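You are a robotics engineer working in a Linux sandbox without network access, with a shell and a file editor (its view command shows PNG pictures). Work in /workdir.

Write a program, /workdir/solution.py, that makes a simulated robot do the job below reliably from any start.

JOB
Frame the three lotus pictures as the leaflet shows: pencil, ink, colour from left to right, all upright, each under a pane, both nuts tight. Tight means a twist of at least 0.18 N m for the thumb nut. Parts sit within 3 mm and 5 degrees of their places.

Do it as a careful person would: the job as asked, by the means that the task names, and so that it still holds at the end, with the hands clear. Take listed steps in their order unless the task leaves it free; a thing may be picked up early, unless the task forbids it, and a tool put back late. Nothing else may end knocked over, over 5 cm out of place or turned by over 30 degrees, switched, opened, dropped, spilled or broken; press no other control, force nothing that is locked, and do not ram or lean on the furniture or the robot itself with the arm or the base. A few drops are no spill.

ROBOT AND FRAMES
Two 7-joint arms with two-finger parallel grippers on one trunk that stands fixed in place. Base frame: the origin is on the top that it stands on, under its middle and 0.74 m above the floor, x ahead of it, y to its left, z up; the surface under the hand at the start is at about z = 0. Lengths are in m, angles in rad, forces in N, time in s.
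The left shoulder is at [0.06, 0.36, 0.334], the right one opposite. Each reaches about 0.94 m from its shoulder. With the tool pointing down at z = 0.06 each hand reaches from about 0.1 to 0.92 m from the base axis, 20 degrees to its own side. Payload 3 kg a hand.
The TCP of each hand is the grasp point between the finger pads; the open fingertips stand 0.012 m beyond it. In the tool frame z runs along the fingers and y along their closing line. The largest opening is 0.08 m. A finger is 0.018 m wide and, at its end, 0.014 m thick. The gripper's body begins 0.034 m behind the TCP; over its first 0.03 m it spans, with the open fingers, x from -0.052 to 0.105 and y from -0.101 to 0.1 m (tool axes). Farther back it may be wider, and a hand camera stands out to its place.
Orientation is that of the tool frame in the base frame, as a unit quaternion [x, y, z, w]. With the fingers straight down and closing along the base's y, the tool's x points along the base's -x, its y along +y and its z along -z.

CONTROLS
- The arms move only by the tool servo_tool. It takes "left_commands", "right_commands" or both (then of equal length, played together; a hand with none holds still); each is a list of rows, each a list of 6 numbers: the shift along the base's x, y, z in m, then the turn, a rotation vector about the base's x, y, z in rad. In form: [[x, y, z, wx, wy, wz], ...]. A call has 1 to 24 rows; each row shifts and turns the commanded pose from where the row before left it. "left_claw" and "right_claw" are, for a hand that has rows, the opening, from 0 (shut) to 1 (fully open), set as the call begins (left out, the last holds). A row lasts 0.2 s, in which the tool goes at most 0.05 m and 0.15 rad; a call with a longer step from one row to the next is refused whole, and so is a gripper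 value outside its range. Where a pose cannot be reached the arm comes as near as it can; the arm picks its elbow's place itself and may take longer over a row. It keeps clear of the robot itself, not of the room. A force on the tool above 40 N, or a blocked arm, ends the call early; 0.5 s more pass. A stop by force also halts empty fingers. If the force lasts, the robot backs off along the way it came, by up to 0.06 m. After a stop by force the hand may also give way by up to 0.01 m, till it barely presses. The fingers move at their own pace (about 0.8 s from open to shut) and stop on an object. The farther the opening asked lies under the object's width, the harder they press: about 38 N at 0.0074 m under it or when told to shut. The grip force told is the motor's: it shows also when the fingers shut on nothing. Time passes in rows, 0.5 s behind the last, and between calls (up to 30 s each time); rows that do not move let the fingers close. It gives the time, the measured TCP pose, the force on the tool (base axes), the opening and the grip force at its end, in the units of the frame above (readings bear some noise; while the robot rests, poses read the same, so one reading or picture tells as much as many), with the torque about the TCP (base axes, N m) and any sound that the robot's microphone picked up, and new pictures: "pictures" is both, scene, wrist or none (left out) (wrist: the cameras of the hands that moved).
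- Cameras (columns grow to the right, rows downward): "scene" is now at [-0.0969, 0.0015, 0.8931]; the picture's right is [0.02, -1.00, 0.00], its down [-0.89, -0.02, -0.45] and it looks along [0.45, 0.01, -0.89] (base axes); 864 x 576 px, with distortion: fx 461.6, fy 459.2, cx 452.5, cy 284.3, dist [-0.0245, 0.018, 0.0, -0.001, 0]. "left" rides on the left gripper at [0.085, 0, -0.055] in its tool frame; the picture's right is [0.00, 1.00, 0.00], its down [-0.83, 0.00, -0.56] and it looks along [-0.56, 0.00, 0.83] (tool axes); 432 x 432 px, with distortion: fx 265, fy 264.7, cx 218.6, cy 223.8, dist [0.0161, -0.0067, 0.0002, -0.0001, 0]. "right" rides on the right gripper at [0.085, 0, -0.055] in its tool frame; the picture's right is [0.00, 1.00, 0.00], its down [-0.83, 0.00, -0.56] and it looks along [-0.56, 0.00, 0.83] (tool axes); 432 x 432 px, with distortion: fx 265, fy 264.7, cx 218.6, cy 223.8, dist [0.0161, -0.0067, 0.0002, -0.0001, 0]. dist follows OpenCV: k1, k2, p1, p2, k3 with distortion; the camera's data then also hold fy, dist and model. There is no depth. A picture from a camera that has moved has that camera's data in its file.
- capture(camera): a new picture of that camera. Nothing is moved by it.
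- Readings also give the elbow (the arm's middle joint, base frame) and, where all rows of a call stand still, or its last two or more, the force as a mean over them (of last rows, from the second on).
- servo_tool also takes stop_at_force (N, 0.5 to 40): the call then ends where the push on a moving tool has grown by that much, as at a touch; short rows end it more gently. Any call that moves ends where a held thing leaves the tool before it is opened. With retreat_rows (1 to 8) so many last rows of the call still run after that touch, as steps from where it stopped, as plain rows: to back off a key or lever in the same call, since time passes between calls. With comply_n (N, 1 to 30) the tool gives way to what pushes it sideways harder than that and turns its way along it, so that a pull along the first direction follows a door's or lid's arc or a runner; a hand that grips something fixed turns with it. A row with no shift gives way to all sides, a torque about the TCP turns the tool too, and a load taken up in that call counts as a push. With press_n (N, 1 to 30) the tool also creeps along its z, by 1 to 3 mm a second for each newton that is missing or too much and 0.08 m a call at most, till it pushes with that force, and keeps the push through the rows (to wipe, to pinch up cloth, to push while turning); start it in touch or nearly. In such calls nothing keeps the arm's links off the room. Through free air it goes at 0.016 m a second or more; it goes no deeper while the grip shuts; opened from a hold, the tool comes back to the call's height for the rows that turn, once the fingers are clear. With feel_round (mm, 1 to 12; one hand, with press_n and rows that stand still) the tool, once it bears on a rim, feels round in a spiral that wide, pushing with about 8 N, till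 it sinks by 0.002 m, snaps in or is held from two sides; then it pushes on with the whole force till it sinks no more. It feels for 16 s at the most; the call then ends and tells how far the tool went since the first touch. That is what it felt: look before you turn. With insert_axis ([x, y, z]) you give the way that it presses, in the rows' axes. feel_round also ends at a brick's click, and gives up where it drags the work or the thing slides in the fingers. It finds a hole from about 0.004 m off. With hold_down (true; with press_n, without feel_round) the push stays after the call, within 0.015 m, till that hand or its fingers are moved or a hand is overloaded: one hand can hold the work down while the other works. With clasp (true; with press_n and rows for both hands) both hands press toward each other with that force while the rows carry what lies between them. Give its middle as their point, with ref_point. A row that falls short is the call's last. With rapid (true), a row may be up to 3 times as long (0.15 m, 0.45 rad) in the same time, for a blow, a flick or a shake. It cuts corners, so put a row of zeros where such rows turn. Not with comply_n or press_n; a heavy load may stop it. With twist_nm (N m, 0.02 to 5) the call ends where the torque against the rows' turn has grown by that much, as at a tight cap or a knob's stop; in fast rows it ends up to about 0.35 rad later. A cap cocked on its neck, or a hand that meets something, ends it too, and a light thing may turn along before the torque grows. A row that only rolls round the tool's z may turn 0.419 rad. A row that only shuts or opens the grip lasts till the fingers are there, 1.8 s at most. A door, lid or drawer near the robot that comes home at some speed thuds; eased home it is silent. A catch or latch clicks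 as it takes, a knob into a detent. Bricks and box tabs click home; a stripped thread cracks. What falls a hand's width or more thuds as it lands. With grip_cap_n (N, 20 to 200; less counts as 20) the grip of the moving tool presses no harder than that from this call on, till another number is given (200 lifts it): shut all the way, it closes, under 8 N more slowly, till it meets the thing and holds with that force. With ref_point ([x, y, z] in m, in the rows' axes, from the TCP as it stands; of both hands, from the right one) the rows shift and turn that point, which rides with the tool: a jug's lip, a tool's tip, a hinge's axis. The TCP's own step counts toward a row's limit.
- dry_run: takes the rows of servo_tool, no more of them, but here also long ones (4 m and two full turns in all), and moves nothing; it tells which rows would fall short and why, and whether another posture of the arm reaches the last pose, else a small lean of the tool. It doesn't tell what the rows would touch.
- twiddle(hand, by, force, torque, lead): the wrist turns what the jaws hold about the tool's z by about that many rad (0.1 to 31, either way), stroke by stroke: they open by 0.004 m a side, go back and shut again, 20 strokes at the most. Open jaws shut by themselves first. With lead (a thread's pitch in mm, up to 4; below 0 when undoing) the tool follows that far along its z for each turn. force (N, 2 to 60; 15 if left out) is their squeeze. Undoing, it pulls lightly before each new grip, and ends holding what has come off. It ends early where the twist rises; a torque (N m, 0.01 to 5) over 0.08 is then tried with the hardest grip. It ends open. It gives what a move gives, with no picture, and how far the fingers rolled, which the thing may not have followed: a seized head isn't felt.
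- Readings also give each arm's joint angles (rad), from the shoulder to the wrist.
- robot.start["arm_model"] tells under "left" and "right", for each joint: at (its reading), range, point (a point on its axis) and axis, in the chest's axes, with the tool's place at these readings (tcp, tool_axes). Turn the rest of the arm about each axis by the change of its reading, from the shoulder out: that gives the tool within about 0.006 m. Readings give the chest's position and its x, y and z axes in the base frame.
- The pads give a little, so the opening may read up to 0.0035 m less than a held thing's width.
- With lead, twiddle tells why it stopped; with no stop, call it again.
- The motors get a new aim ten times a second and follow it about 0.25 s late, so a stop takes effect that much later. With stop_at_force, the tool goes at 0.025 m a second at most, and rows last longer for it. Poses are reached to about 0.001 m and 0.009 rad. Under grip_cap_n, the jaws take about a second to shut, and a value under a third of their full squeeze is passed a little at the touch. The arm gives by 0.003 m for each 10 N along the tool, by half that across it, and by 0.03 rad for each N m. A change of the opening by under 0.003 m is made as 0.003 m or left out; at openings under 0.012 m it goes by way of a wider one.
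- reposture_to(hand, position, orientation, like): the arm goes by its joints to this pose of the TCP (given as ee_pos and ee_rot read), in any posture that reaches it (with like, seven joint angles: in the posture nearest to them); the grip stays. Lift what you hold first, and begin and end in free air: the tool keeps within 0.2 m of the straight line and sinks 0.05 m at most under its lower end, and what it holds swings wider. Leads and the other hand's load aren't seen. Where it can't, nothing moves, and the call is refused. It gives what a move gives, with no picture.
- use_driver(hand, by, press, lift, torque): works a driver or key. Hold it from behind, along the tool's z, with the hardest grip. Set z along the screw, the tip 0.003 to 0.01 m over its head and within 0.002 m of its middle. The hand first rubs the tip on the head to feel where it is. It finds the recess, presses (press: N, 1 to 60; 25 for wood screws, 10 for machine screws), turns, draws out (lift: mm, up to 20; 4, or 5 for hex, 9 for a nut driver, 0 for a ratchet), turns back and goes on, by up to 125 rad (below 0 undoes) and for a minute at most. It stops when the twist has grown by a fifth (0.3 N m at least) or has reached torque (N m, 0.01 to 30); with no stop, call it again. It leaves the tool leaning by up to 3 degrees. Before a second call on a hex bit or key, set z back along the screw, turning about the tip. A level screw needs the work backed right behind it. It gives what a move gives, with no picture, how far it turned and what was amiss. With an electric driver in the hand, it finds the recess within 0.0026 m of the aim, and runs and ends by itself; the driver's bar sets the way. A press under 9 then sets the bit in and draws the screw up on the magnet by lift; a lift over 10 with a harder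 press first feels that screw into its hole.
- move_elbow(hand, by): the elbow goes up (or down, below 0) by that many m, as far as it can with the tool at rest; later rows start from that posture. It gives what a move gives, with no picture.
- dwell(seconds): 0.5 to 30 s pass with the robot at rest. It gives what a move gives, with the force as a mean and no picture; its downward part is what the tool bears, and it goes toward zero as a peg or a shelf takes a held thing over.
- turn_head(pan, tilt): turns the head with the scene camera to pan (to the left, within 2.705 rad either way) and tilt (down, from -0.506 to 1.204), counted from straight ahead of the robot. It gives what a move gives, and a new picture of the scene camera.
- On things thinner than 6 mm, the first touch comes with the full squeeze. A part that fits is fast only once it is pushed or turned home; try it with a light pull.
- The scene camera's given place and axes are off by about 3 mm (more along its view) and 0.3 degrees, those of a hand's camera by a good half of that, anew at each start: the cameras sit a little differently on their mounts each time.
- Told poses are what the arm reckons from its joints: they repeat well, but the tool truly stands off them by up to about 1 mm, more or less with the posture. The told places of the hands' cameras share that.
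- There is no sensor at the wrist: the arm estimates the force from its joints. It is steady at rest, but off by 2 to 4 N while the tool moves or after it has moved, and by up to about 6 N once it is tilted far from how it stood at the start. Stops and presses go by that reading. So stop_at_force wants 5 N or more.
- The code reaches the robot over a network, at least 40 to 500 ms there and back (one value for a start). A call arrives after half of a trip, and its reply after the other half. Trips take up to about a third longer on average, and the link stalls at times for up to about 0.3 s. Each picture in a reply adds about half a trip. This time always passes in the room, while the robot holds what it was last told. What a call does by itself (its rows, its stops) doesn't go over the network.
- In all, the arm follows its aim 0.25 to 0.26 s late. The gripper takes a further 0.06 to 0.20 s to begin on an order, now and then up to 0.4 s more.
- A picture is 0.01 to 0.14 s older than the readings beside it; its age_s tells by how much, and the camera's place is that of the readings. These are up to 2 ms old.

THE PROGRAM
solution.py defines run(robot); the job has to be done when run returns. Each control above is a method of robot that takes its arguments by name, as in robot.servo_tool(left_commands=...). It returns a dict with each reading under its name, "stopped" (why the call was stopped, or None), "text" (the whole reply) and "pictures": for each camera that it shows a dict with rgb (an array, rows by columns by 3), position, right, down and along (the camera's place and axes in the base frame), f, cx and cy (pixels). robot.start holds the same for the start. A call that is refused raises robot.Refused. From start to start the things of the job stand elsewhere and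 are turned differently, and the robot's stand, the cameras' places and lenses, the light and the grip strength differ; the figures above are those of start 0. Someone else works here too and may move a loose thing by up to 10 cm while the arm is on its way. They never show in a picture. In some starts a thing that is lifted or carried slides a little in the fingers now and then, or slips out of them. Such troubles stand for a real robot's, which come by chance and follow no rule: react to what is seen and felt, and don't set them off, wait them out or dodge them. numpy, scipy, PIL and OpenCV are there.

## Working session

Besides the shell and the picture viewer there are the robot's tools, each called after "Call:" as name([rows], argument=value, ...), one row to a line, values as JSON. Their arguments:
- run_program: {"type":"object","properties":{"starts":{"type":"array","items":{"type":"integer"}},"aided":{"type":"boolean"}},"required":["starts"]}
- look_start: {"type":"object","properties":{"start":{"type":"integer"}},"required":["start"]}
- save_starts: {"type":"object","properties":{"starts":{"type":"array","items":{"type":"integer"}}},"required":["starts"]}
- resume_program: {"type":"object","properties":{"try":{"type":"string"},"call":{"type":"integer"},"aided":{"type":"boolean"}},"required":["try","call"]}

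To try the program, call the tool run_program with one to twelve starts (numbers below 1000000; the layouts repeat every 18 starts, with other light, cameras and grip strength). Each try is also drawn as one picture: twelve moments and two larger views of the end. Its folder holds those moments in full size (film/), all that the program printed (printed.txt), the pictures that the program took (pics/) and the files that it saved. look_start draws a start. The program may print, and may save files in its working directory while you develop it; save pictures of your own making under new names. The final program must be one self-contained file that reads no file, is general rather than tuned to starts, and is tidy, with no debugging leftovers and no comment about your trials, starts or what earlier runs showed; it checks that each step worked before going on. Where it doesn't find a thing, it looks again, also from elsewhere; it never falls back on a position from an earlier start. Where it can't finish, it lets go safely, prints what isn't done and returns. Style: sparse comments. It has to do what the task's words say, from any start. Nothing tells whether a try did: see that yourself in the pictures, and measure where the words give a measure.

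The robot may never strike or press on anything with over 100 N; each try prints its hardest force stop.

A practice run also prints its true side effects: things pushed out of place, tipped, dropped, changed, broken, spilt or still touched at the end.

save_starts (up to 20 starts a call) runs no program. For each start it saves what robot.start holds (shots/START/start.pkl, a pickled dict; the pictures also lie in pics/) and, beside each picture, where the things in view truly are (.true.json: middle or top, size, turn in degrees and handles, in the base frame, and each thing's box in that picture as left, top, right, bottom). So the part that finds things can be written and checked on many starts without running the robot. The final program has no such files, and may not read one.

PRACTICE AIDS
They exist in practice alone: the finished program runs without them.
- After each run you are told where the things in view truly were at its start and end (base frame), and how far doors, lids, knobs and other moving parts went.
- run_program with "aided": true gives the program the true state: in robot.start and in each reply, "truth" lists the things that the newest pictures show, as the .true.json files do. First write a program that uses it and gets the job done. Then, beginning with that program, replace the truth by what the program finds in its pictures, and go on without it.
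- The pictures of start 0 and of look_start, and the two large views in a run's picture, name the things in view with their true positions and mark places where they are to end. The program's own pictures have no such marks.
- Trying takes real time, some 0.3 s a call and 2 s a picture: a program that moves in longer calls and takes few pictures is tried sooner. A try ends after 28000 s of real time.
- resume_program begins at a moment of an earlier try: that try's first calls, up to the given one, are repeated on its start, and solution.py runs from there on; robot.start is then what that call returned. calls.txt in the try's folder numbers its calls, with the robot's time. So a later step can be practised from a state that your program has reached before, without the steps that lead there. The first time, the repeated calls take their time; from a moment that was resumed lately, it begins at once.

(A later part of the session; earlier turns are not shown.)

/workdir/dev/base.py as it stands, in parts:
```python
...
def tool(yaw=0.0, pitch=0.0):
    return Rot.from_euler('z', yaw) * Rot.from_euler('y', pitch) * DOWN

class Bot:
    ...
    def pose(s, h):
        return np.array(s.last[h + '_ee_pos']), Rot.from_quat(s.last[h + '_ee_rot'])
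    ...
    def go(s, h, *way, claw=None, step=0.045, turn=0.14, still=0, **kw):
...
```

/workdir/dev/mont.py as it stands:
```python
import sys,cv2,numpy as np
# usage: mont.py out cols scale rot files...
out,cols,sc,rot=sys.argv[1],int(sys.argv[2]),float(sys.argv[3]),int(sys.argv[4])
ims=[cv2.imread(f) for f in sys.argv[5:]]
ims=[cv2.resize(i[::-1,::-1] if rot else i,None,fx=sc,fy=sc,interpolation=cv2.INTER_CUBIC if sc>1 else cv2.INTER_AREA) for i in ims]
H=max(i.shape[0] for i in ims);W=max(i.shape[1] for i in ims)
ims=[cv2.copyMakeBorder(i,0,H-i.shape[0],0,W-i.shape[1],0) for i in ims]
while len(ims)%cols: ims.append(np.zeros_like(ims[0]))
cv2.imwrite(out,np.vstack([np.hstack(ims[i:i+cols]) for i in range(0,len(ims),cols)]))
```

Call:
run_program(starts=[12,14], aided=true)

```text
start 12: the program ran to its end; ended at 182 s after 139 calls; force stops 1, the hardest at 45 N; side effects: none; picture: runs/004_start12/film.png
truly, at the start (base frame, m): frame back middle [0.266, 0.035, 0.029], turned -90.0 degrees; pencil picture middle [0.396, 0.25, 0.017], turned -90.0 degrees; acrylic pane middle [0.397, -0.18, 0.017], turned -90.0 degrees; ink picture middle [0.265, 0.355, 0.017], turned -90.0 degrees; acrylic pane middle [0.268, -0.285, 0.017], turned -90.0 degrees; colour picture middle [0.266, 0.25, 0.017], turned -90.0 degrees; acrylic pane middle [0.267, -0.18, 0.017], turned -90.0 degrees; frame front middle [0.431, 0.035, 0.02], turned -90.0 degrees; thumb nut middle [0.358, 0.336, 0.015], turned 6.0 degrees; thumb nut middle [0.392, -0.239, 0.015], turned -34.0 degrees; framing leaflet middle [0.63, 0.026, 0.133], turned -91.0 degrees; framing board middle [0.351, 0.035, 0.008], turned -90.0 degrees
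truly, at the end (base frame, m): frame back middle [0.194, 0.265, 0.029], turned -94.0 degrees; pencil picture middle [0.199, 0.345, 0.022], turned -94.0 degrees; acrylic pane middle [0.273, 0.112, 0.033], turned -89.0 degrees; ink picture middle [0.231, 0.535, 0.017], turned -94.0 degrees; acrylic pane middle [0.186, -0.103, 0.017], turned -94.0 degrees; colour picture middle [0.221, 0.442, 0.017], turned -94.0 degrees; acrylic pane middle [0.193, 0.002, 0.017], turned -94.0 degrees; frame front middle [0.379, 0.25, 0.02], turned -101.0 degrees; thumb nut middle [0.322, 0.51, 0.015], turned 2.0 degrees; thumb nut middle [0.312, -0.07, 0.015], turned -36.0 degrees; framing board middle [0.293, 0.211, 0.008], turned -94.0 degrees
[-1.0, 0.9, -0.2] T [0.12, 0.06, -0.17] w 0.0799 0.1 None
[0, 0, 0] right t 156.4 [0.4626, -0.1804, 0.0397] F [-0.6, 0.9, -0.2] T [0.12, 0.09, -0.17] w 0.0799 0.1 None
 right t 157.7 [0.3925, -0.1801, 0.0595] F [0.2, -0.8, -0.2] T [0.39, 0.27, -0.13] w 0.0799 0.1 None
 right t 159.6 [0.3936, -0.1793, 0.0349] F [-1.4, 0.1, 19.4] T [-0.43, 0.21, -0.17] w 0.0798 0.0 None
 right t 166.1 [0.3941, -0.1839, 0.0326] F [1.1, -15.7, 11.5] T [-0.08, 0.01, -0.32] w 0.0169 19.4 None
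time_s: 166.1
left_ee_pos: [0.4002, 0.3593, 0.3306]
left_ee_rot: [0.0, 1.0, -0.002, -0.001]
left_ft_force: [-1.1, -0.2, -0.6]
left_mean force: [-1.04, -0.45, -0.49]
left_ft_torque: [0.02, -0.11, -0.06]
left_width: 0.062
left_grip_force: 0.1
left_joint angles: [0.192, -0.668, -0.176, 2.688, -0.117, 1.119, 0.105]
left_elbow: [-0.0671, 0.3989, 0.632]
right_ee_pos: [0.3941, -0.1839, 0.0326]
right_ee_rot: [0.007, 0.97, -0.003, -0.244]
right_ft_force: [1.1, -15.7, 11.5]
right_mean force: [-0.15, -9.16, 10.8]
right_ft_torque: [-0.08, 0.01, -0.32]
right_width: 0.0169
right_grip_force: 19.4
right_joint angles: [0.187, 0.391, 0.216, 2.454, 0.15, 0.766, 0.288]
right_elbow: [0.2479, -0.3059, 0.596]
right joints allow a turn about the tool's z of: [1.92, -4.712]
chest position: [-0.0002, 0.0, 0.334]
chest axes: [[1.0, 0.0, 0.0002], [0.0, 1.0, -0.0001], [-0.0002, 0.0001, 1.0]]
head pan, tilt: [-0.059, 1.019]
 right t 167.9 [0.3913, -0.1756, 0.076] F [-0.2, -0.6, -1.4] T [0.38, 0.28, -0.21] w 0.0027 19.6 stopped in row 4 (right hand): the held thing left the tool; the commanded pose is now the measured one
 right t 171.1 [0.2651, 0.1133, 0.0793] F [1.3, -7.6, 0.6] T [0.25, -0.03, -0.16] w 0.0032 19.4 None
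 right t 172.5 [0.2647, 0.1147, 0.0611] F [1.3, -9.4, 3.3] T [-0.07, -0.08, 0.01] w 0.0046 15.6 stopped in row 3 (right hand): the force on the tool passed its limit at 45 N (the readings are from after the stop); the commanded pose is now the measured one
 right t 174.3 [0.2641, 0.113, 0.0592] F [2.4, -8.6, 3.2] T [-0.19, -0.05, 0.23] w 0.0036 17.4 stopped in row 4 (right hand): the force on the tool changed by as much as was asked; the commanded pose now lies on the row's line, as far along as the tool got
 right t 177.2 [0.2642, 0.1135, 0.0592] F [-1.2, -1.3, 0.6] T [0.36, 0.09, -0.11] w 0.0616 0.0 None
 right t 178.7 [0.2668, 0.1177, 0.0794] F [-0.1, -1.4, -1.7] T [0.37, 0.41, -0.28] w 0.0616 0.1 None
 right t 182.3 [0.3986, -0.3598, 0.3298] F [-0.8, -0.3, 0.0] T [0.06, 0.15, 0.02] w 0.0616 0.0 None

start 14: the program ran to its end; ended at 153 s after 139 calls; force stops 0; side effects: none; picture: runs/004_start14/film.png
truly, at the start (base frame, m): frame back middle [0.251, 0.076, 0.029], turned -90.0 degrees; pencil picture middle [0.382, 0.29, 0.017], turned -90.0 degrees; acrylic pane middle [0.38, -0.14, 0.017], turned -90.0 degrees; ink picture middle [0.253, 0.396, 0.017], turned -90.0 degrees; acrylic pane middle [0.25, -0.244, 0.017], turned -90.0 degrees; colour picture middle [0.252, 0.291, 0.017], turned -90.0 degrees; acrylic pane middle [0.25, -0.139, 0.017], turned -90.0 degrees; frame front middle [0.416, 0.075, 0.02], turned -90.0 degrees; thumb nut middle [0.339, 0.381, 0.015], turned -155.0 degrees; thumb nut middle [0.419, -0.199, 0.015], turned -176.0 degrees; framing leaflet middle [0.626, 0.111, 0.133], turned -88.0 degrees; framing board middle [0.336, 0.075, 0.008], turned -90.0 degrees
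truly, at the end (base frame, m): frame back middle [0.251, 0.077, 0.029], turned -90.0 degrees; pencil picture middle [0.252, 0.157, 0.022], turned -90.0 degrees; acrylic pane middle [0.252, 0.156, 0.026], turned -90.0 degrees; ink picture middle [0.253, 0.396, 0.017], turned -90.0 degrees; acrylic pane middle [0.25, -0.244, 0.017], turned -90.0 degrees; colour picture middle [0.252, 0.291, 0.017], turned -90.0 degrees; acrylic pane middle [0.25, -0.139, 0.017], turned -90.0 degrees; frame front middle [0.416, 0.075, 0.02], turned -90.0 degrees; thumb nut middle [0.339, 0.381, 0.015], turned -155.0 degrees; thumb nut middle [0.419, -0.199, 0.015], turned -176.0 degrees; framing leaflet middle [0.627, 0.109, 0.133], turned -89.0 degrees; framing board middle [0.336, 0.075, 0.008], turned -90.0 degrees
] w 0.0801 0.1 None
[0, 0, -0.0003] right t 131.3 [0.4451, -0.1398, 0.04] F [2.0, -0.9, -2.2] T [0.03, 0.4, -0.1] w 0.0801 0.0 None
[0, 0, -0.0003] right t 132.1 [0.4451, -0.1398, 0.04] F [2.0, -1.2, -2.2] T [0.06, 0.39, -0.13] w 0.0801 0.2 None
[0, 0, 0] right t 132.8 [0.4451, -0.1398, 0.04] F [2.0, -1.2, -2.2] T [0.07, 0.39, -0.11] w 0.0801 0.0 None
[0, 0, 0] right t 133.6 [0.4451, -0.1398, 0.04] F [2.1, -0.9, -2.4] T [0.04, 0.41, -0.1] w 0.0801 0.0 None
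 right t 134.8 [0.3756, -0.1401, 0.0588] F [2.0, -1.0, -2.0] T [0.12, 0.4, -0.05] w 0.0801 0.0 None
 right t 136.1 [0.3756, -0.1401, 0.0291] F [2.1, -2.2, 0.4] T [0.24, 0.33, -0.07] w 0.0801 0.1 None
 right t 139.4 [0.3756, -0.1401, 0.0292] F [2.1, -2.1, 0.5] T [0.22, 0.31, -0.06] w 0.054 17.4 None
time_s: 139.4
left_ee_pos: [0.401, 0.3596, 0.3298]
left_ee_rot: [0.001, 1.0, 0.001, 0.0]
left_ft_force: [0.4, -0.1, 1.1]
left_mean force: [0.28, -0.24, 1.13]
left_ft_torque: [0.06, -0.07, -0.03]
left_width: 0.0619
left_grip_force: 0.0
left_joint angles: [0.216, -0.668, -0.197, 2.688, -0.138, 1.117, 0.119]
left_elbow: [-0.066, 0.4039, 0.6318]
right_ee_pos: [0.3756, -0.1401, 0.0292]
right_ee_rot: [0.0, 0.969, 0.0, -0.249]
right_ft_force: [2.1, -2.1, 0.5]
right_mean force: [2.16, -2.22, 0.55]
right_ft_torque: [0.22, 0.31, -0.06]
right_width: 0.054
right_grip_force: 17.4
right_joint angles: [0.251, 0.415, 0.257, 2.438, 0.197, 0.754, 0.335]
right_elbow: [0.249, -0.2899, 0.5909]
right joints allow a turn about the tool's z of: [1.92, -4.887]
chest position: [0.0001, 0.0001, 0.3341]
chest axes: [[1.0, 0.0, 0.0], [0.0, 1.0, 0.0], [0.0, 0.0, 1.0]]
head pan, tilt: [0.295, 1.134]
 right t 140.9 [0.3764, -0.1397, 0.0797] F [1.0, -1.9, -2.9] T [0.08, 0.36, -0.13] w 0.054 16.8 None
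 right t 143.8 [0.2511, 0.1565, 0.0792] F [0.8, -0.7, -4.4] T [-0.05, 0.36, 0.03] w 0.054 16.6 None
 right t 145.0 [0.2469, 0.1554, 0.042] F [1.9, -1.7, -1.5] T [0.14, 0.3, -0.08] w 0.054 16.6 None
 right t 146.6 [0.2474, 0.1564, 0.0391] F [1.4, -1.4, -2.0] T [0.16, 0.39, -0.13] w 0.054 17.1 stopped in row 4 (right hand): the force on the tool changed by as much as was asked; the commanded pose now lies on the row's line, as far along as the tool got
 right t 148.3 [0.2466, 0.1555, 0.0391] F [2.3, -1.5, -2.7] T [0.13, 0.52, -0.12] w 0.0622 0.1 None
 right t 149.6 [0.2515, 0.1564, 0.0796] F [1.2, -0.5, -4.1] T [0.03, 0.38, -0.17] w 0.0622 0.2 None
 right t 153.2 [0.3992, -0.3603, 0.3297] F [0.5, -0.3, -1.2] T [0.11, 0.17, -0.11] w 0.0622 0.0 None
```

```bash
cd /workdir/runs; grep -E "^ left|^\[.*left|^     " 004_start12/printed.txt | cut -c1-170 | awk 'NR>1' | head -64; grep -E "^ right" 004_start12/printed.txt | cut -c1-150 | head -16
```

```text
 left t 8.2 [0.2902, 0.0347, 0.1794] F [1.2, -1.4, -2.3] T [0.12, 0.23, -0.01] w 0.0799 0.0 None
     [0.532, 0.005, 0.284, 2.475, 0.408, 1.061, 0.541]
 left t 9.9 [0.2969, 0.0361, 0.1005] F [-0.9, -1.4, -0.4] T [0.06, 0.01, -0.08] w 0.0799 0.1 None
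     [0.534, 0.209, 0.283, 2.482, 0.405, 0.848, 0.49]
 left t 11.6 [0.3005, 0.1146, 0.0704] F [-1.6, -2.9, -2.4] T [0.34, -0.01, -0.11] w 0.0799 0.1 None
     [0.454, 0.197, 0.223, 2.62, 0.391, 0.768, 0.339]
 left t 13.7 [0.3006, -0.0452, 0.0701] F [-0.9, 0.9, -1.1] T [-0.02, 0.12, 0.04] w 0.0799 0.1 None
     [0.648, 0.424, 0.276, 2.26, 0.375, 0.824, 0.613]
 left t 15.9 [0.2552, 0.0353, 0.1062] F [1.2, -1.6, 0.0] T [0.14, 0.1, 0.06] w 0.0799 0.1 None
     [0.808, 0.016, 0.22, 2.793, 0.002, 0.337, 1.028]
 left t 18.4 [0.2589, 0.0429, 0.1054] F [-1.5, -1.9, -0.2] T [0.15, -0.3, -0.06] w 0.0799 0.0 None
     [0.777, 0.007, 0.232, 2.806, -0.003, 0.328, 0.209]
 left t 20.8 [0.2663, 0.0451, 0.105] F [-0.1, 0.3, -0.6] T [0.02, 0.01, 0.0] w 0.0799 0.0 None
     [0.749, 0.012, 0.239, 2.8, 0.0, 0.332, -0.581]
 left t 23.4 [0.2733, 0.0428, 0.1059] F [-0.3, -1.8, -1.0] T [0.19, -0.18, -0.04] w 0.0799 0.0 None
     [0.721, 0.023, 0.255, 2.784, -0.021, 0.335, -1.307]
 left t 25.9 [0.2766, 0.0357, 0.1053] F [-0.3, -1.4, 0.4] T [0.13, -0.09, -0.02] w 0.0799 0.1 None
     [0.684, 0.042, 0.29, 2.759, -0.033, 0.34, -2.093]
 left t 29.6 [0.2658, 0.0057, 0.1199] F [-0.5, -1.4, -1.1] T [0.21, -0.09, -0.09] w 0.0799 0.1 None
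     [0.927, 0.22, 0.194, 2.368, -0.291, 1.035, -0.237]
 left t 32.4 [0.4302, 0.0452, 0.1055] F [-0.5, -1.7, -0.4] T [0.17, -0.13, -0.06] w 0.0799 0.0 None
     [0.576, 0.243, 0.12, 2.445, -0.072, 0.459, -0.815]
 left t 34.9 [0.4236, 0.0428, 0.1055] F [0.8, -1.8, -1.9] T [0.2, 0.06, -0.04] w 0.0799 0.1 None
     [0.695, 0.234, 0.021, 2.457, -0.01, 0.452, -0.073]
 left t 37.3 [0.4211, 0.0349, 0.1046] F [1.0, -0.9, -0.5] T [0.15, -0.02, -0.08] w 0.0799 0.0 None
     [0.827, 0.243, -0.089, 2.447, 0.035, 0.452, 0.71]
 left t 39.2 [0.4241, 0.0348, 0.1028] F [0.7, -1.7, -0.7] T [0.14, 0.12, -0.03] w 0.0799 0.0 None
     [0.705, 0.363, -0.045, 2.197, 0.326, 0.927, 0.419]
 left t 41.8 [0.461, 0.3007, 0.0405] F [0.9, -2.8, -0.8] T [0.26, 0.07, -0.07] w 0.0799 0.0 None
 left t 45.0 [0.4614, 0.2989, 0.0203] F [0.4, -0.4, 1.8] T [0.07, 0.1, 0.05] w 0.0799 0.1 stopped in row 12 (left hand): the force on the tool changed by as much as was a
 left t 46.7 [0.4616, 0.3006, 0.0398] F [-0.4, 0.4, -0.7] T [-0.1, -0.08, 0.06] w 0.0799 0.1 None
 left t 48.0 [0.4602, 0.3003, 0.0409] F [2.0, -1.8, -1.4] T [0.16, 0.21, -0.06] w 0.0799 0.1 None
 left t 50.9 [0.4615, 0.3002, 0.0226] F [0.4, -1.5, -1.5] T [0.21, -0.01, 0.02] w 0.0799 0.0 stopped in row 11 (left hand): the force on the tool changed by as much as wa
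 left t 51.9 [0.4609, 0.3004, 0.0395] F [-0.2, -2.2, -1.5] T [0.26, 0.03, -0.04] w 0.0799 0.1 None
 left t 53.0 [0.4614, 0.2999, 0.041] F [-0.6, -1.0, -1.4] T [0.02, 0.06, -0.08] w 0.0799 0.1 None
 left t 56.0 [0.4613, 0.2995, 0.0232] F [0.9, -1.3, 0.6] T [0.11, 0.17, 0.06] w 0.0799 0.1 stopped in row 11 (left hand): the force on the tool changed by as much as was 
 left t 56.9 [0.4605, 0.2995, 0.0401] F [0.7, -3.4, -1.9] T [0.27, 0.13, -0.17] w 0.0799 0.1 None
 left t 58.1 [0.461, 0.3009, 0.0398] F [-0.9, -2.7, 0.6] T [0.15, -0.04, -0.12] w 0.0799 0.1 None
 left t 61.1 [0.4624, 0.2998, 0.0233] F [-0.3, -1.5, 0.8] T [0.16, 0.1, 0.0] w 0.0799 0.1 stopped in row 11 (left hand): the force on the tool changed by as much as was a
 left t 62.0 [0.4596, 0.2996, 0.0393] F [0.0, -2.5, -1.3] T [0.18, 0.23, -0.04] w 0.0799 0.1 None
[0.0003, 0, 0] left t 62.9 [0.461, 0.2999, 0.0393] F [0.8, -2.8, -1.2] T [0.24, 0.16, -0.03] w 0.0799 0.1 None
[0.0003, 0, 0] left t 63.8 [0.461, 0.2999, 0.0393] F [0.9, -3.1, -1.2] T [0.27, 0.17, -0.06] w 0.0799 0.0 None
[-0.0003, 0, 0] left t 64.8 [0.461, 0.2999, 0.0393] F [0.7, -2.9, -0.8] T [0.25, 0.14, -0.04] w 0.0799 0.0 None
[-0.0003, 0, 0] left t 65.7 [0.461, 0.2999, 0.0393] F [0.9, -3.1, -1.2] T [0.27, 0.18, -0.06] w 0.0799 0.1 None
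[0, 0.0003, 0] left t 66.6 [0.461, 0.2999, 0.0393] F [0.6, -3.2, -1.1] T [0.28, 0.15, -0.06] w 0.0799 0.2 None
[0, -0.0003, 0] left t 67.6 [0.461, 0.2999, 0.0393] F [0.7, -3.1, -1.1] T [0.27, 0.15, -0.06] w 0.0799 0.1 None
[0, 0, -0.0003] left t 68.5 [0.461, 0.2999, 0.0393] F [0.8, -3.1, -1.2] T [0.26, 0.17, -0.05] w 0.0799 0.0 None
[0, 0, -0.0003] left t 69.4 [0.4601, 0.2997, 0.0392] F [1.7, -3.6, -1.4] T [0.26, 0.31, -0.16] w 0.0799 0.0 None
[0, 0, 0] left t 70.3 [0.46, 0.2998, 0.0391] F [1.7, -3.5, -1.3] T [0.26, 0.3, -0.15] w 0.0799 0.1 None
[0, 0, 0] left t 71.3 [0.46, 0.2998, 0.0391] F [1.7, -3.7, -1.3] T [0.27, 0.3, -0.16] w 0.0799 0.1 None
 left t 72.6 [0.3913, 0.2506, 0.0595] F [0.5, -3.1, -2.0] T [0.24, 0.18, -0.05] w 0.0799 0.1 None
 left t 74.5 [0.3923, 0.2502, 0.0292] F [0.8, -3.2, 0.2] T [0.2, 0.04, -0.11] w 0.0799 0.0 None
 left t 78.5 [0.3923, 0.25, 0.0293] F [0.9, -3.4, 0.3] T [0.22, 0.04, -0.13] w 0.054 17.2 None
 left t 80.4 [0.3917, 0.2499, 0.0799] F [0.2, -2.4, -2.1] T [0.11, 0.11, -0.14] w 0.054 17.1 None
 left t 82.9 [0.2657, 0.1146, 0.0784] F [-0.4, -0.7, -2.1] T [0.02, 0.15, 0.08] w 0.054 17.0 None
 left t 84.2 [0.2623, 0.1152, 0.0412] F [-0.2, -1.0, 0.3] T [0.01, -0.05, -0.05] w 0.054 16.6 None
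 left t 85.8 [0.2621, 0.1152, 0.0409] F [0.7, -0.2, 1.0] T [-0.01, 0.03, -0.05] w 0.054 16.2 stopped in row 3 (left hand): the force on the tool changed by as much as was
 left t 87.9 [0.2621, 0.1152, 0.0409] F [1.5, -0.2, -0.3] T [0.07, 0.22, -0.02] w 0.062 0.1 None
 left t 89.6 [0.2663, 0.115, 0.0792] F [-0.3, -1.4, -3.6] T [0.09, 0.26, -0.07] w 0.062 0.1 None
 left t 92.6 [0.4001, 0.3593, 0.3307] F [0.9, -2.4, -0.5] T [0.24, 0.16, 0.01] w 0.062 0.0 None
     [0.429, 0.15, 0.485, 2.314, 0.377, 1.04, 0.672]
     [0.454, 0.353, 0.454, 2.304, 0.312, 0.862, 0.663]
     [0.572, 0.574, 0.433, 2.063, 0.237, 0.855, 0.792]
     [0.36, 0.305, 0.426, 2.485, 0.33, 0.763, 0.508]
 right t 4.4 [0.3999, -0.3601, 0.3293] F [0.4, -1.7, 0.0] T [0.36, 0.28, 0.03] w 0.0799 0.0 None
 right t 95.5 [0.2898, 0.0345, 0.1794] F [-0.5, -2.4, 0.9] T [0.4, 0.0, -0.24] w 0.0799 0.2 None
 right t 97.2 [0.2984, 0.0354, 0.1006] F [0.8, -0.6, 2.2] T [0.27, 0.03, -0.11] w 0.0799 0.0 None
 right t 98.9 [0.2996, 0.115, 0.0699] F [0.3, -1.2, 0.3] T [0.32, 0.14, -0.11] w 0.0799 0.0 None
 right t 100.9 [0.301, -0.0455, 0.0704] F [1.5, -1.5, -1.0] T [0.37, 0.52, -0.06] w 0.0799 0.2 None
 right t 103.0 [0.2561, 0.0362, 0.1066] F [0.7, -2.6, -0.4] T [0.35, 0.21, 0.04] w 0.0799 0.0 None
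 right t 105.5 [0.2583, 0.0271, 0.105] F [0.4, -1.0, 1.2] T [0.02, 0.39, 0.15] w 0.0799 0.0 None
 right t 107.9 [0.2659, 0.0239, 0.105] F [-0.7, -0.5, 0.7] T [0.04, 0.11, 0.13] w 0.0799 0.1 None
 right t 110.4 [0.2731, 0.0261, 0.1056] F [-0.4, -2.0, 1.8] T [0.19, 0.1, -0.03] w 0.0799 0.1 None
 right t 112.9 [0.2766, 0.0351, 0.1057] F [0.6, -2.4, 0.9] T [0.44, 0.18, -0.1] w 0.0799 0.0 None
 right t 116.5 [0.266, 0.0647, 0.1208] F [0.2, -2.9, -0.3] T [0.31, 0.03, -0.04] w 0.0799 0.1 None
 right t 118.7 [0.4313, 0.0247, 0.105] F [-1.3, -1.4, 0.1] T [-0.05, -0.02, 0.06] w 0.0799 0.1 None
 right t 121.2 [0.4228, 0.027, 0.1057] F [1.0, -1.3, -1.0] T [0.23, 0.33, 0.08] w 0.0799 0.1 None
 right t 123.7 [0.4209, 0.0352, 0.1056] F [-0.6, -2.3, -1.0] T [0.35, -0.05, -0.14] w 0.0799 0.0 None
 right t 125.6 [0.4242, 0.0343, 0.1032] F [-2.0, -1.5, 0.0] T [0.29, -0.01, -0.15] w 0.0799 0.0 None
 right t 128.0 [0.4616, -0.1803, 0.0404] F [0.7, 0.3, -0.3] T [0.07, 0.26, 0.12] w 0.0799 0.2 None
```

View /workdir/runs/004_start12/film.png

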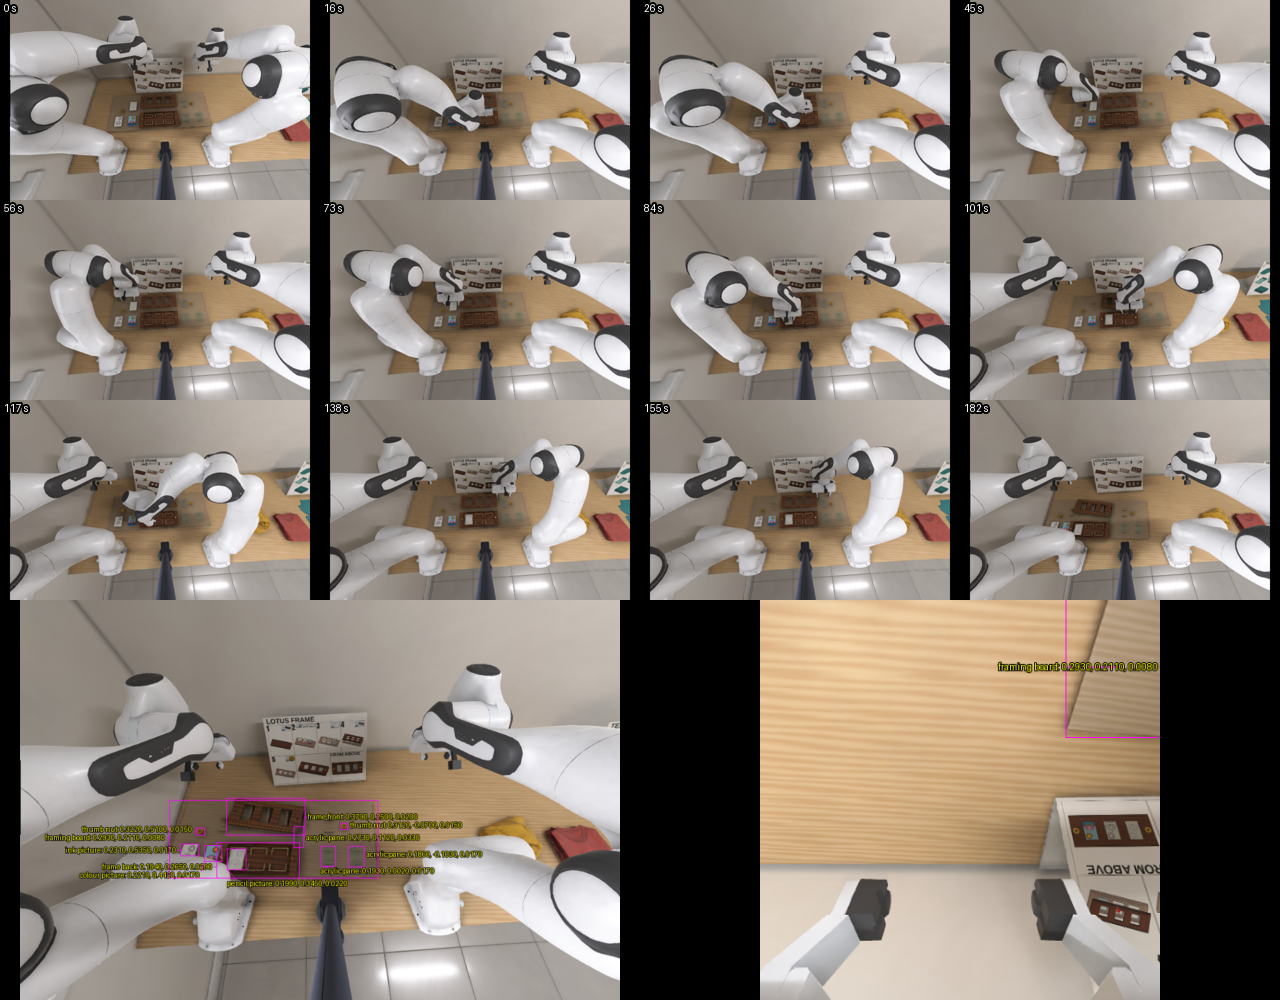

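```bash
cd /workdir/runs; python3 ../dev/mont.py ../pics/a.png 4 1 1 004_start12/right_{hover,at,shut,up}.png 004_start14/left_{hover,shut,over,after}.png 004_start14/right_{hover,up,over,after}.png; grep -E "force on the tool changed" 004_start1?/printed.txt | cut -c1-110; grep -E "^\[" 004_start14/printed.txt | cut -c1-90
```

```text
004_start12/printed.txt: left t 45.0 [0.4614, 0.2989, 0.0203] F [0.4, -0.4, 1.8] T [0.07, 0.1, 0.05] w 0.0799 
004_start12/printed.txt:stopped in row 12 (left hand): the force on the tool changed by as much as was asked; 
004_start12/printed.txt: left t 50.9 [0.4615, 0.3002, 0.0226] F [0.4, -1.5, -1.5] T [0.21, -0.01, 0.02] w 0.07
004_start12/printed.txt: left t 56.0 [0.4613, 0.2995, 0.0232] F [0.9, -1.3, 0.6] T [0.11, 0.17, 0.06] w 0.0799
004_start12/printed.txt: left t 61.1 [0.4624, 0.2998, 0.0233] F [-0.3, -1.5, 0.8] T [0.16, 0.1, 0.0] w 0.0799 
004_start12/printed.txt: left t 85.8 [0.2621, 0.1152, 0.0409] F [0.7, -0.2, 1.0] T [-0.01, 0.03, -0.05] w 0.05
004_start12/printed.txt: right t 131.0 [0.4624, -0.1799, 0.0207] F [1.3, -1.2, 2.7] T [0.21, 0.35, 0.19] w 0.0
004_start12/printed.txt:stopped in row 12 (right hand): the force on the tool changed by as much as was asked;
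004_start12/printed.txt: right t 136.3 [0.4624, -0.1792, 0.0228] F [-0.8, -1.7, 1.2] T [0.25, 0.08, -0.04] w 0
004_start12/printed.txt: right t 141.3 [0.4626, -0.1802, 0.0235] F [-0.4, 0.3, 3.8] T [0.25, 0.08, 0.24] w 0.0
004_start12/printed.txt: right t 146.2 [0.4616, -0.1795, 0.0235] F [-0.3, -2.5, 2.6] T [0.5, 0.23, -0.11] w 0.
004_start12/printed.txt: right t 174.3 [0.2641, 0.113, 0.0592] F [2.4, -8.6, 3.2] T [-0.19, -0.05, 0.23] w 0.0
004_start14/printed.txt: left t 36.8 [0.4485, 0.3402, 0.0202] F [-0.3, 0.9, 0.5] T [-0.15, -0.19, -0.16] w 0.0
004_start14/printed.txt:stopped in row 13 (left hand): the force on the tool changed by as much as was asked; 
004_start14/printed.txt: left t 41.7 [0.4468, 0.34, 0.0222] F [-0.2, -0.7, 0.2] T [0.16, -0.03, -0.09] w 0.080
004_start14/printed.txt: left t 46.3 [0.4483, 0.3397, 0.023] F [-0.3, 0.6, 1.1] T [0.1, -0.13, 0.08] w 0.0801 
004_start14/printed.txt: left t 50.8 [0.4466, 0.3396, 0.0231] F [-0.8, 0.1, 1.2] T [0.21, -0.05, 0.01] w 0.080
004_start14/printed.txt: left t 72.0 [0.2477, 0.1557, 0.0352] F [0.9, 1.6, 2.1] T [0.15, -0.04, 0.03] w 0.054 
004_start14/printed.txt: right t 110.7 [0.4453, -0.1395, 0.0205] F [0.7, -0.9, -0.3] T [0.19, 0.12, 0.05] w 0.
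004_start14/printed.txt:stopped in row 12 (right hand): the force on the tool changed by as much as was asked;
004_start14/printed.txt: right t 115.6 [0.4454, -0.1408, 0.0222] F [0.7, -1.4, -1.1] T [0.12, 0.18, -0.06] w 0
004_start14/printed.txt: right t 120.3 [0.4453, -0.1395, 0.023] F [0.8, -1.5, -2.8] T [0.19, 0.27, -0.1] w 0.0
004_start14/printed.txt: right t 125.0 [0.4454, -0.1398, 0.0229] F [1.9, -2.1, 1.1] T [0.11, 0.24, -0.17] w 0.
004_start14/printed.txt: right t 146.6 [0.2474, 0.1564, 0.0391] F [1.4, -1.4, -2.0] T [0.16, 0.39, -0.13] w 0.
[0.0003, 0, 0] left t 52.3 [0.4478, 0.34, 0.0399] F [-0.2, 0.1, 0.0] T [0.23, -0.14, -0.1]
[0.0003, 0, 0] left t 53.1 [0.4478, 0.34, 0.0398] F [0.1, 0.2, 0.2] T [0.23, -0.14, -0.09]
[-0.0003, 0, 0] left t 53.9 [0.4478, 0.34, 0.0398] F [0.0, 0.2, 0.0] T [0.22, -0.13, -0.1]
[-0.0003, 0, 0] left t 54.6 [0.4478, 0.34, 0.0398] F [-0.1, 0.1, 0.1] T [0.23, -0.15, -0.1
[0, 0.0003, 0] left t 55.4 [0.4478, 0.34, 0.0398] F [-0.1, 0.1, 0.1] T [0.24, -0.14, -0.12
[0, -0.0003, 0] left t 56.2 [0.4478, 0.34, 0.0398] F [-0.2, 0.2, 0.1] T [0.23, -0.15, -0.0
[0, 0, -0.0003] left t 57.0 [0.4478, 0.34, 0.0398] F [0.0, 0.1, 0.2] T [0.23, -0.14, -0.11
[0, 0, -0.0003] left t 57.8 [0.4478, 0.34, 0.0398] F [-0.1, 0.2, 0.2] T [0.23, -0.15, -0.0
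[0, 0, 0] left t 58.5 [0.4478, 0.34, 0.0398] F [-0.1, 0.2, 0.3] T [0.22, -0.15, -0.09] w 0
[0, 0, 0] left t 59.3 [0.4478, 0.34, 0.0398] F [-0.1, 0.0, 0.0] T [0.24, -0.15, -0.1] w 0.
[0.0003, 0, 0] right t 126.6 [0.445, -0.1399, 0.0399] F [1.8, -1.0, -2.4] T [0.04, 0.37, -
[0.0003, 0, 0] right t 127.3 [0.4451, -0.1398, 0.0401] F [2.1, -1.1, -2.1] T [0.06, 0.41, 
[-0.0003, 0, 0] right t 128.2 [0.4451, -0.1398, 0.04] F [1.9, -1.0, -2.4] T [0.04, 0.4, -0
[-0.0003, 0, 0] right t 129.0 [0.4451, -0.1398, 0.04] F [2.0, -1.0, -2.3] T [0.05, 0.4, -0
[0, 0.0003, 0] right t 129.8 [0.4451, -0.1398, 0.04] F [1.9, -1.1, -2.3] T [0.06, 0.38, -0
[0, -0.0003, 0] right t 130.5 [0.4451, -0.1398, 0.04] F [2.1, -1.1, -2.3] T [0.07, 0.41, -
[0, 0, -0.0003] right t 131.3 [0.4451, -0.1398, 0.04] F [2.0, -0.9, -2.2] T [0.03, 0.4, -0
[0, 0, -0.0003] right t 132.1 [0.4451, -0.1398, 0.04] F [2.0, -1.2, -2.2] T [0.06, 0.39, -
[0, 0, 0] right t 132.8 [0.4451, -0.1398, 0.04] F [2.0, -1.2, -2.2] T [0.07, 0.39, -0.11] 
[0, 0, 0] right t 133.6 [0.4451, -0.1398, 0.04] F [2.1, -0.9, -2.4] T [0.04, 0.41, -0.1] w
```

View /workdir/pics/a.png

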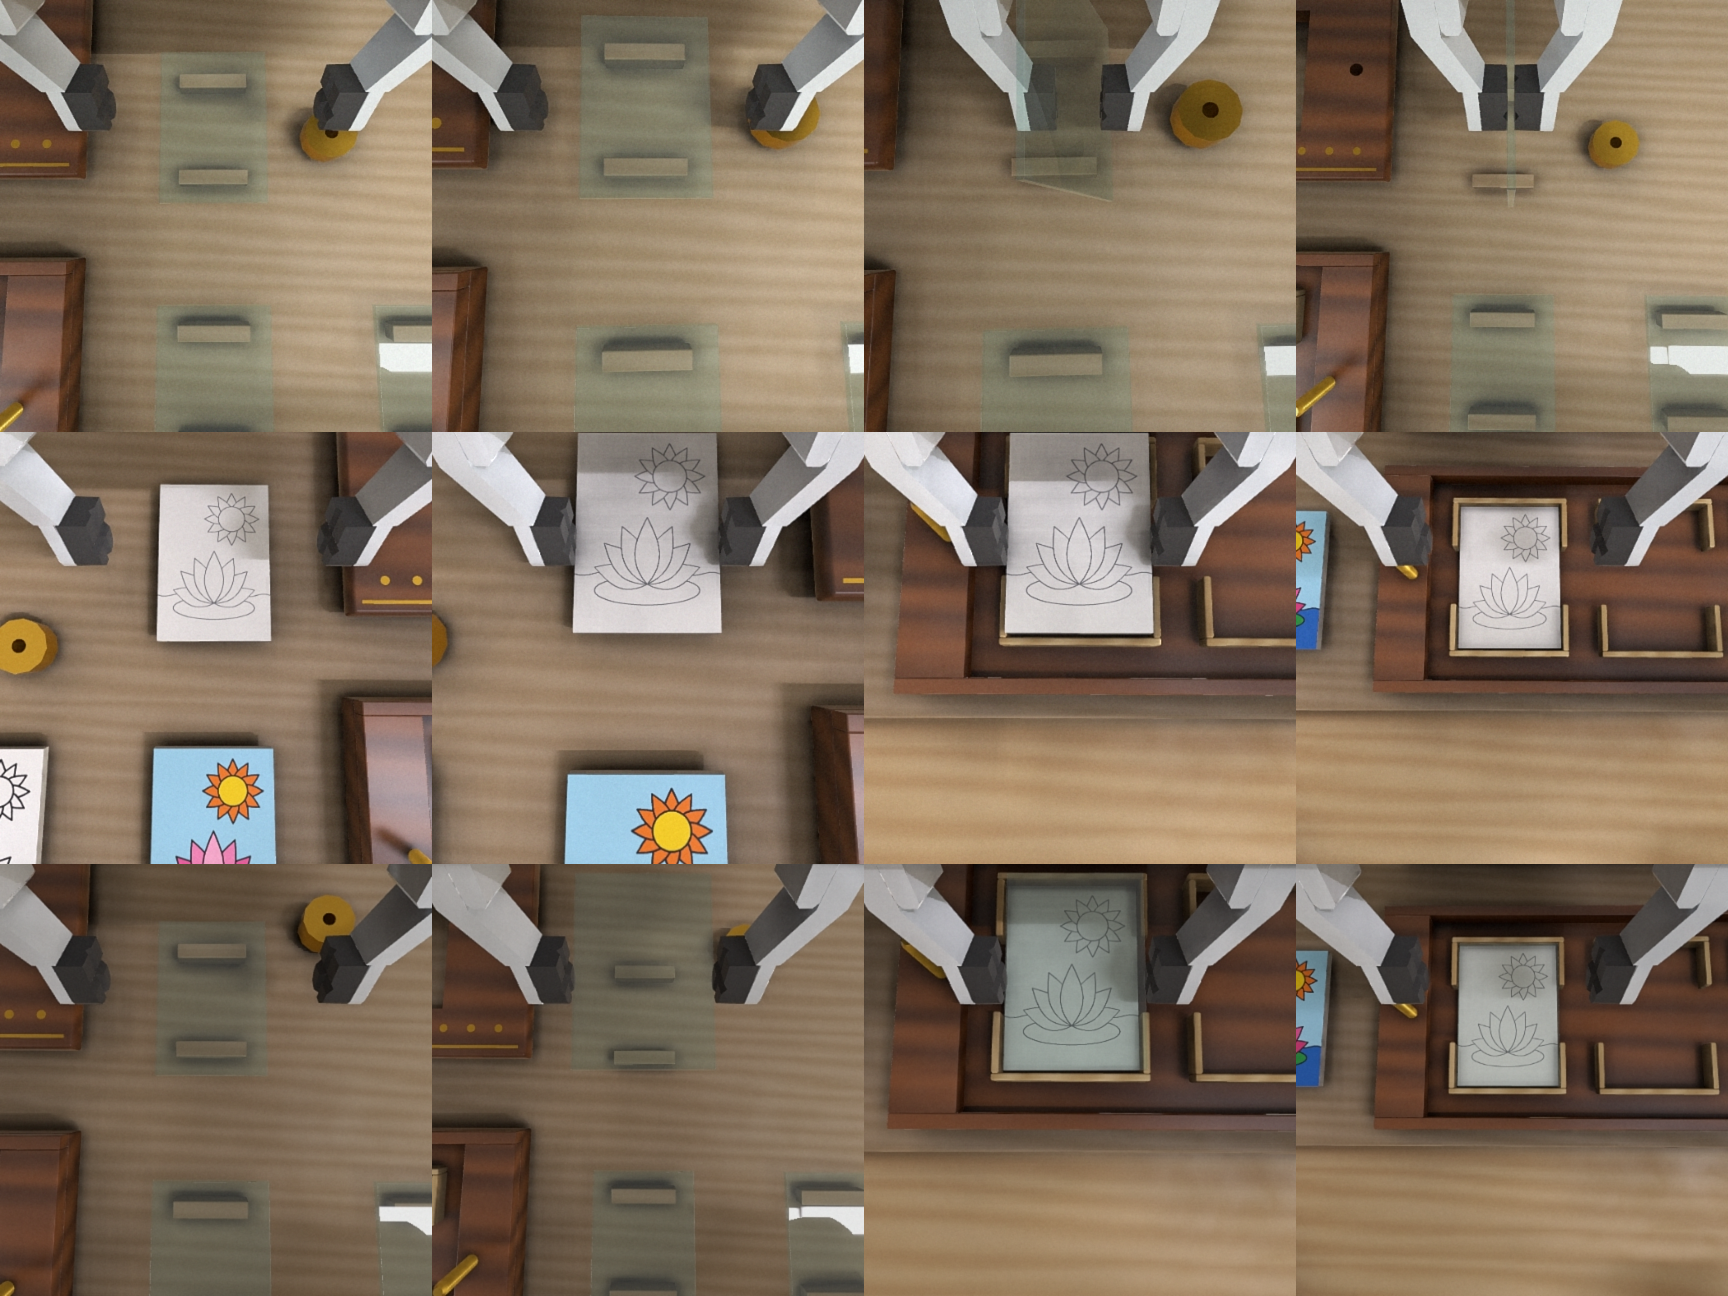

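```bash
cd /workdir; cat dev/base.py > solution.py; cat >> solution.py <<'EOF'

def run(robot):
    b = Bot(robot)
    rng = np.random.default_rng(0)
    np.set_printoptions(precision=2, suppress=True, linewidth=200)
    for h, s in (('left', 1), ('right', -1)):
        b.go(h, ([0.4, s*0.36, 0.33], None))
    h = 'left'
    for pitch, P in ((0.5, np.array([0.25, 0.1, 0.08])), (0.0, np.array([0.25, -0.1, 0.08]))):
        R = tool(0, pitch)
        b.last = robot.reposture_to(hand=h, position=list(P + [0, 0, 0.08]), orientation=list(R.as_quat()), like=[0.8, 0.3, 0, 2.5, 0.4, 0.7, 0.3])
        print(b.last['text'][:300])
        cmd = P + [0, 0, 0.08]
        def to(*pts, **kw):
            nonlocal cmd
            rows = []
            for p in pts:
                rows.append(list(p - cmd) + [0, 0, 0]); cmd = np.array(p)
            b.last = robot.servo_tool(left_commands=rows, **kw)
            return (b.pose(h)[0] - cmd) * 1e3, (b.pose(h)[1] * R.inv()).as_rotvec() * 1e3
        to(P + [0, 0, 0.04], P)
        Z = np.array([0, 0, 0.001])
        def spiral(t, a, n):
            return [t + a * (1 - i / n) * np.array([np.cos(1.57 * i), np.sin(1.57 * i), 0.7 * np.cos(1.57 * i + 2.3)]) for i in range(n + 1)]
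        S = {'one': lambda t: [t], 'still10': lambda t: [t] * 11,
             'slowdown1': lambda t: [t + k * Z for k in range(6, -1, -1)],
             'slowdown.4': lambda t: [t + 0.4 * k * Z for k in range(15, -1, -1)],
             'spiral2': lambda t: spiral(t, 0.002, 12),
             'spiral1.2': lambda t: spiral(t, 0.0012, 20)}
        for n, f in S.items():
            E = np.array([np.concatenate(to(*f(P + rng.uniform(-0.003, 0.003, 3)))) for i in range(10)])
            print(pitch, n, 'mean', E.mean(0), 'sd', E.std(0), 'max', np.abs(E).max(0))
        for rep in range(2):
            t = P + rng.uniform(-0.003, 0.003, 3)
            for k in range(8):
                print('descent', to(t - 2 * k * Z + Z, t - 2 * k * Z), b.last['left_ft_force'])
        for k in range(5):
            print('hold', to(*[cmd] * 10), b.last['left_ft_force'])
        to(P + [0, 0, 0.02], P + [0, 0, 0.06], P + [0, 0, 0.08])
    b.go(h, ([0.3, 0.35, 0.15], tool(0, 0.6)))
    for pitch in (0.7, 0.6, 0.5, 0.3):
        for x in (0.27, 0.24, 0.22, 0.2, 0.18):
            p, R = b.pose(h)
            r = robot.dry_run(left_commands=[list(np.r_[[x, 0.353, 0.07] - p, (tool(0, pitch) * R.inv()).as_rotvec()]), [0, 0, -0.04, 0, 0, 0]])
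            print(pitch, x, r['text'][:330].replace('\n', ' | '))
    print(r.keys())
    b.go(h, ([0.17, 0.35, 0.1], tool(0, 0.6)))
    print(b.last['text'][:500])
    b.go(h, ([0.35, 0.35, 0.15], tool(0, 0.6)))
EOF
```

```text
(no output)
```

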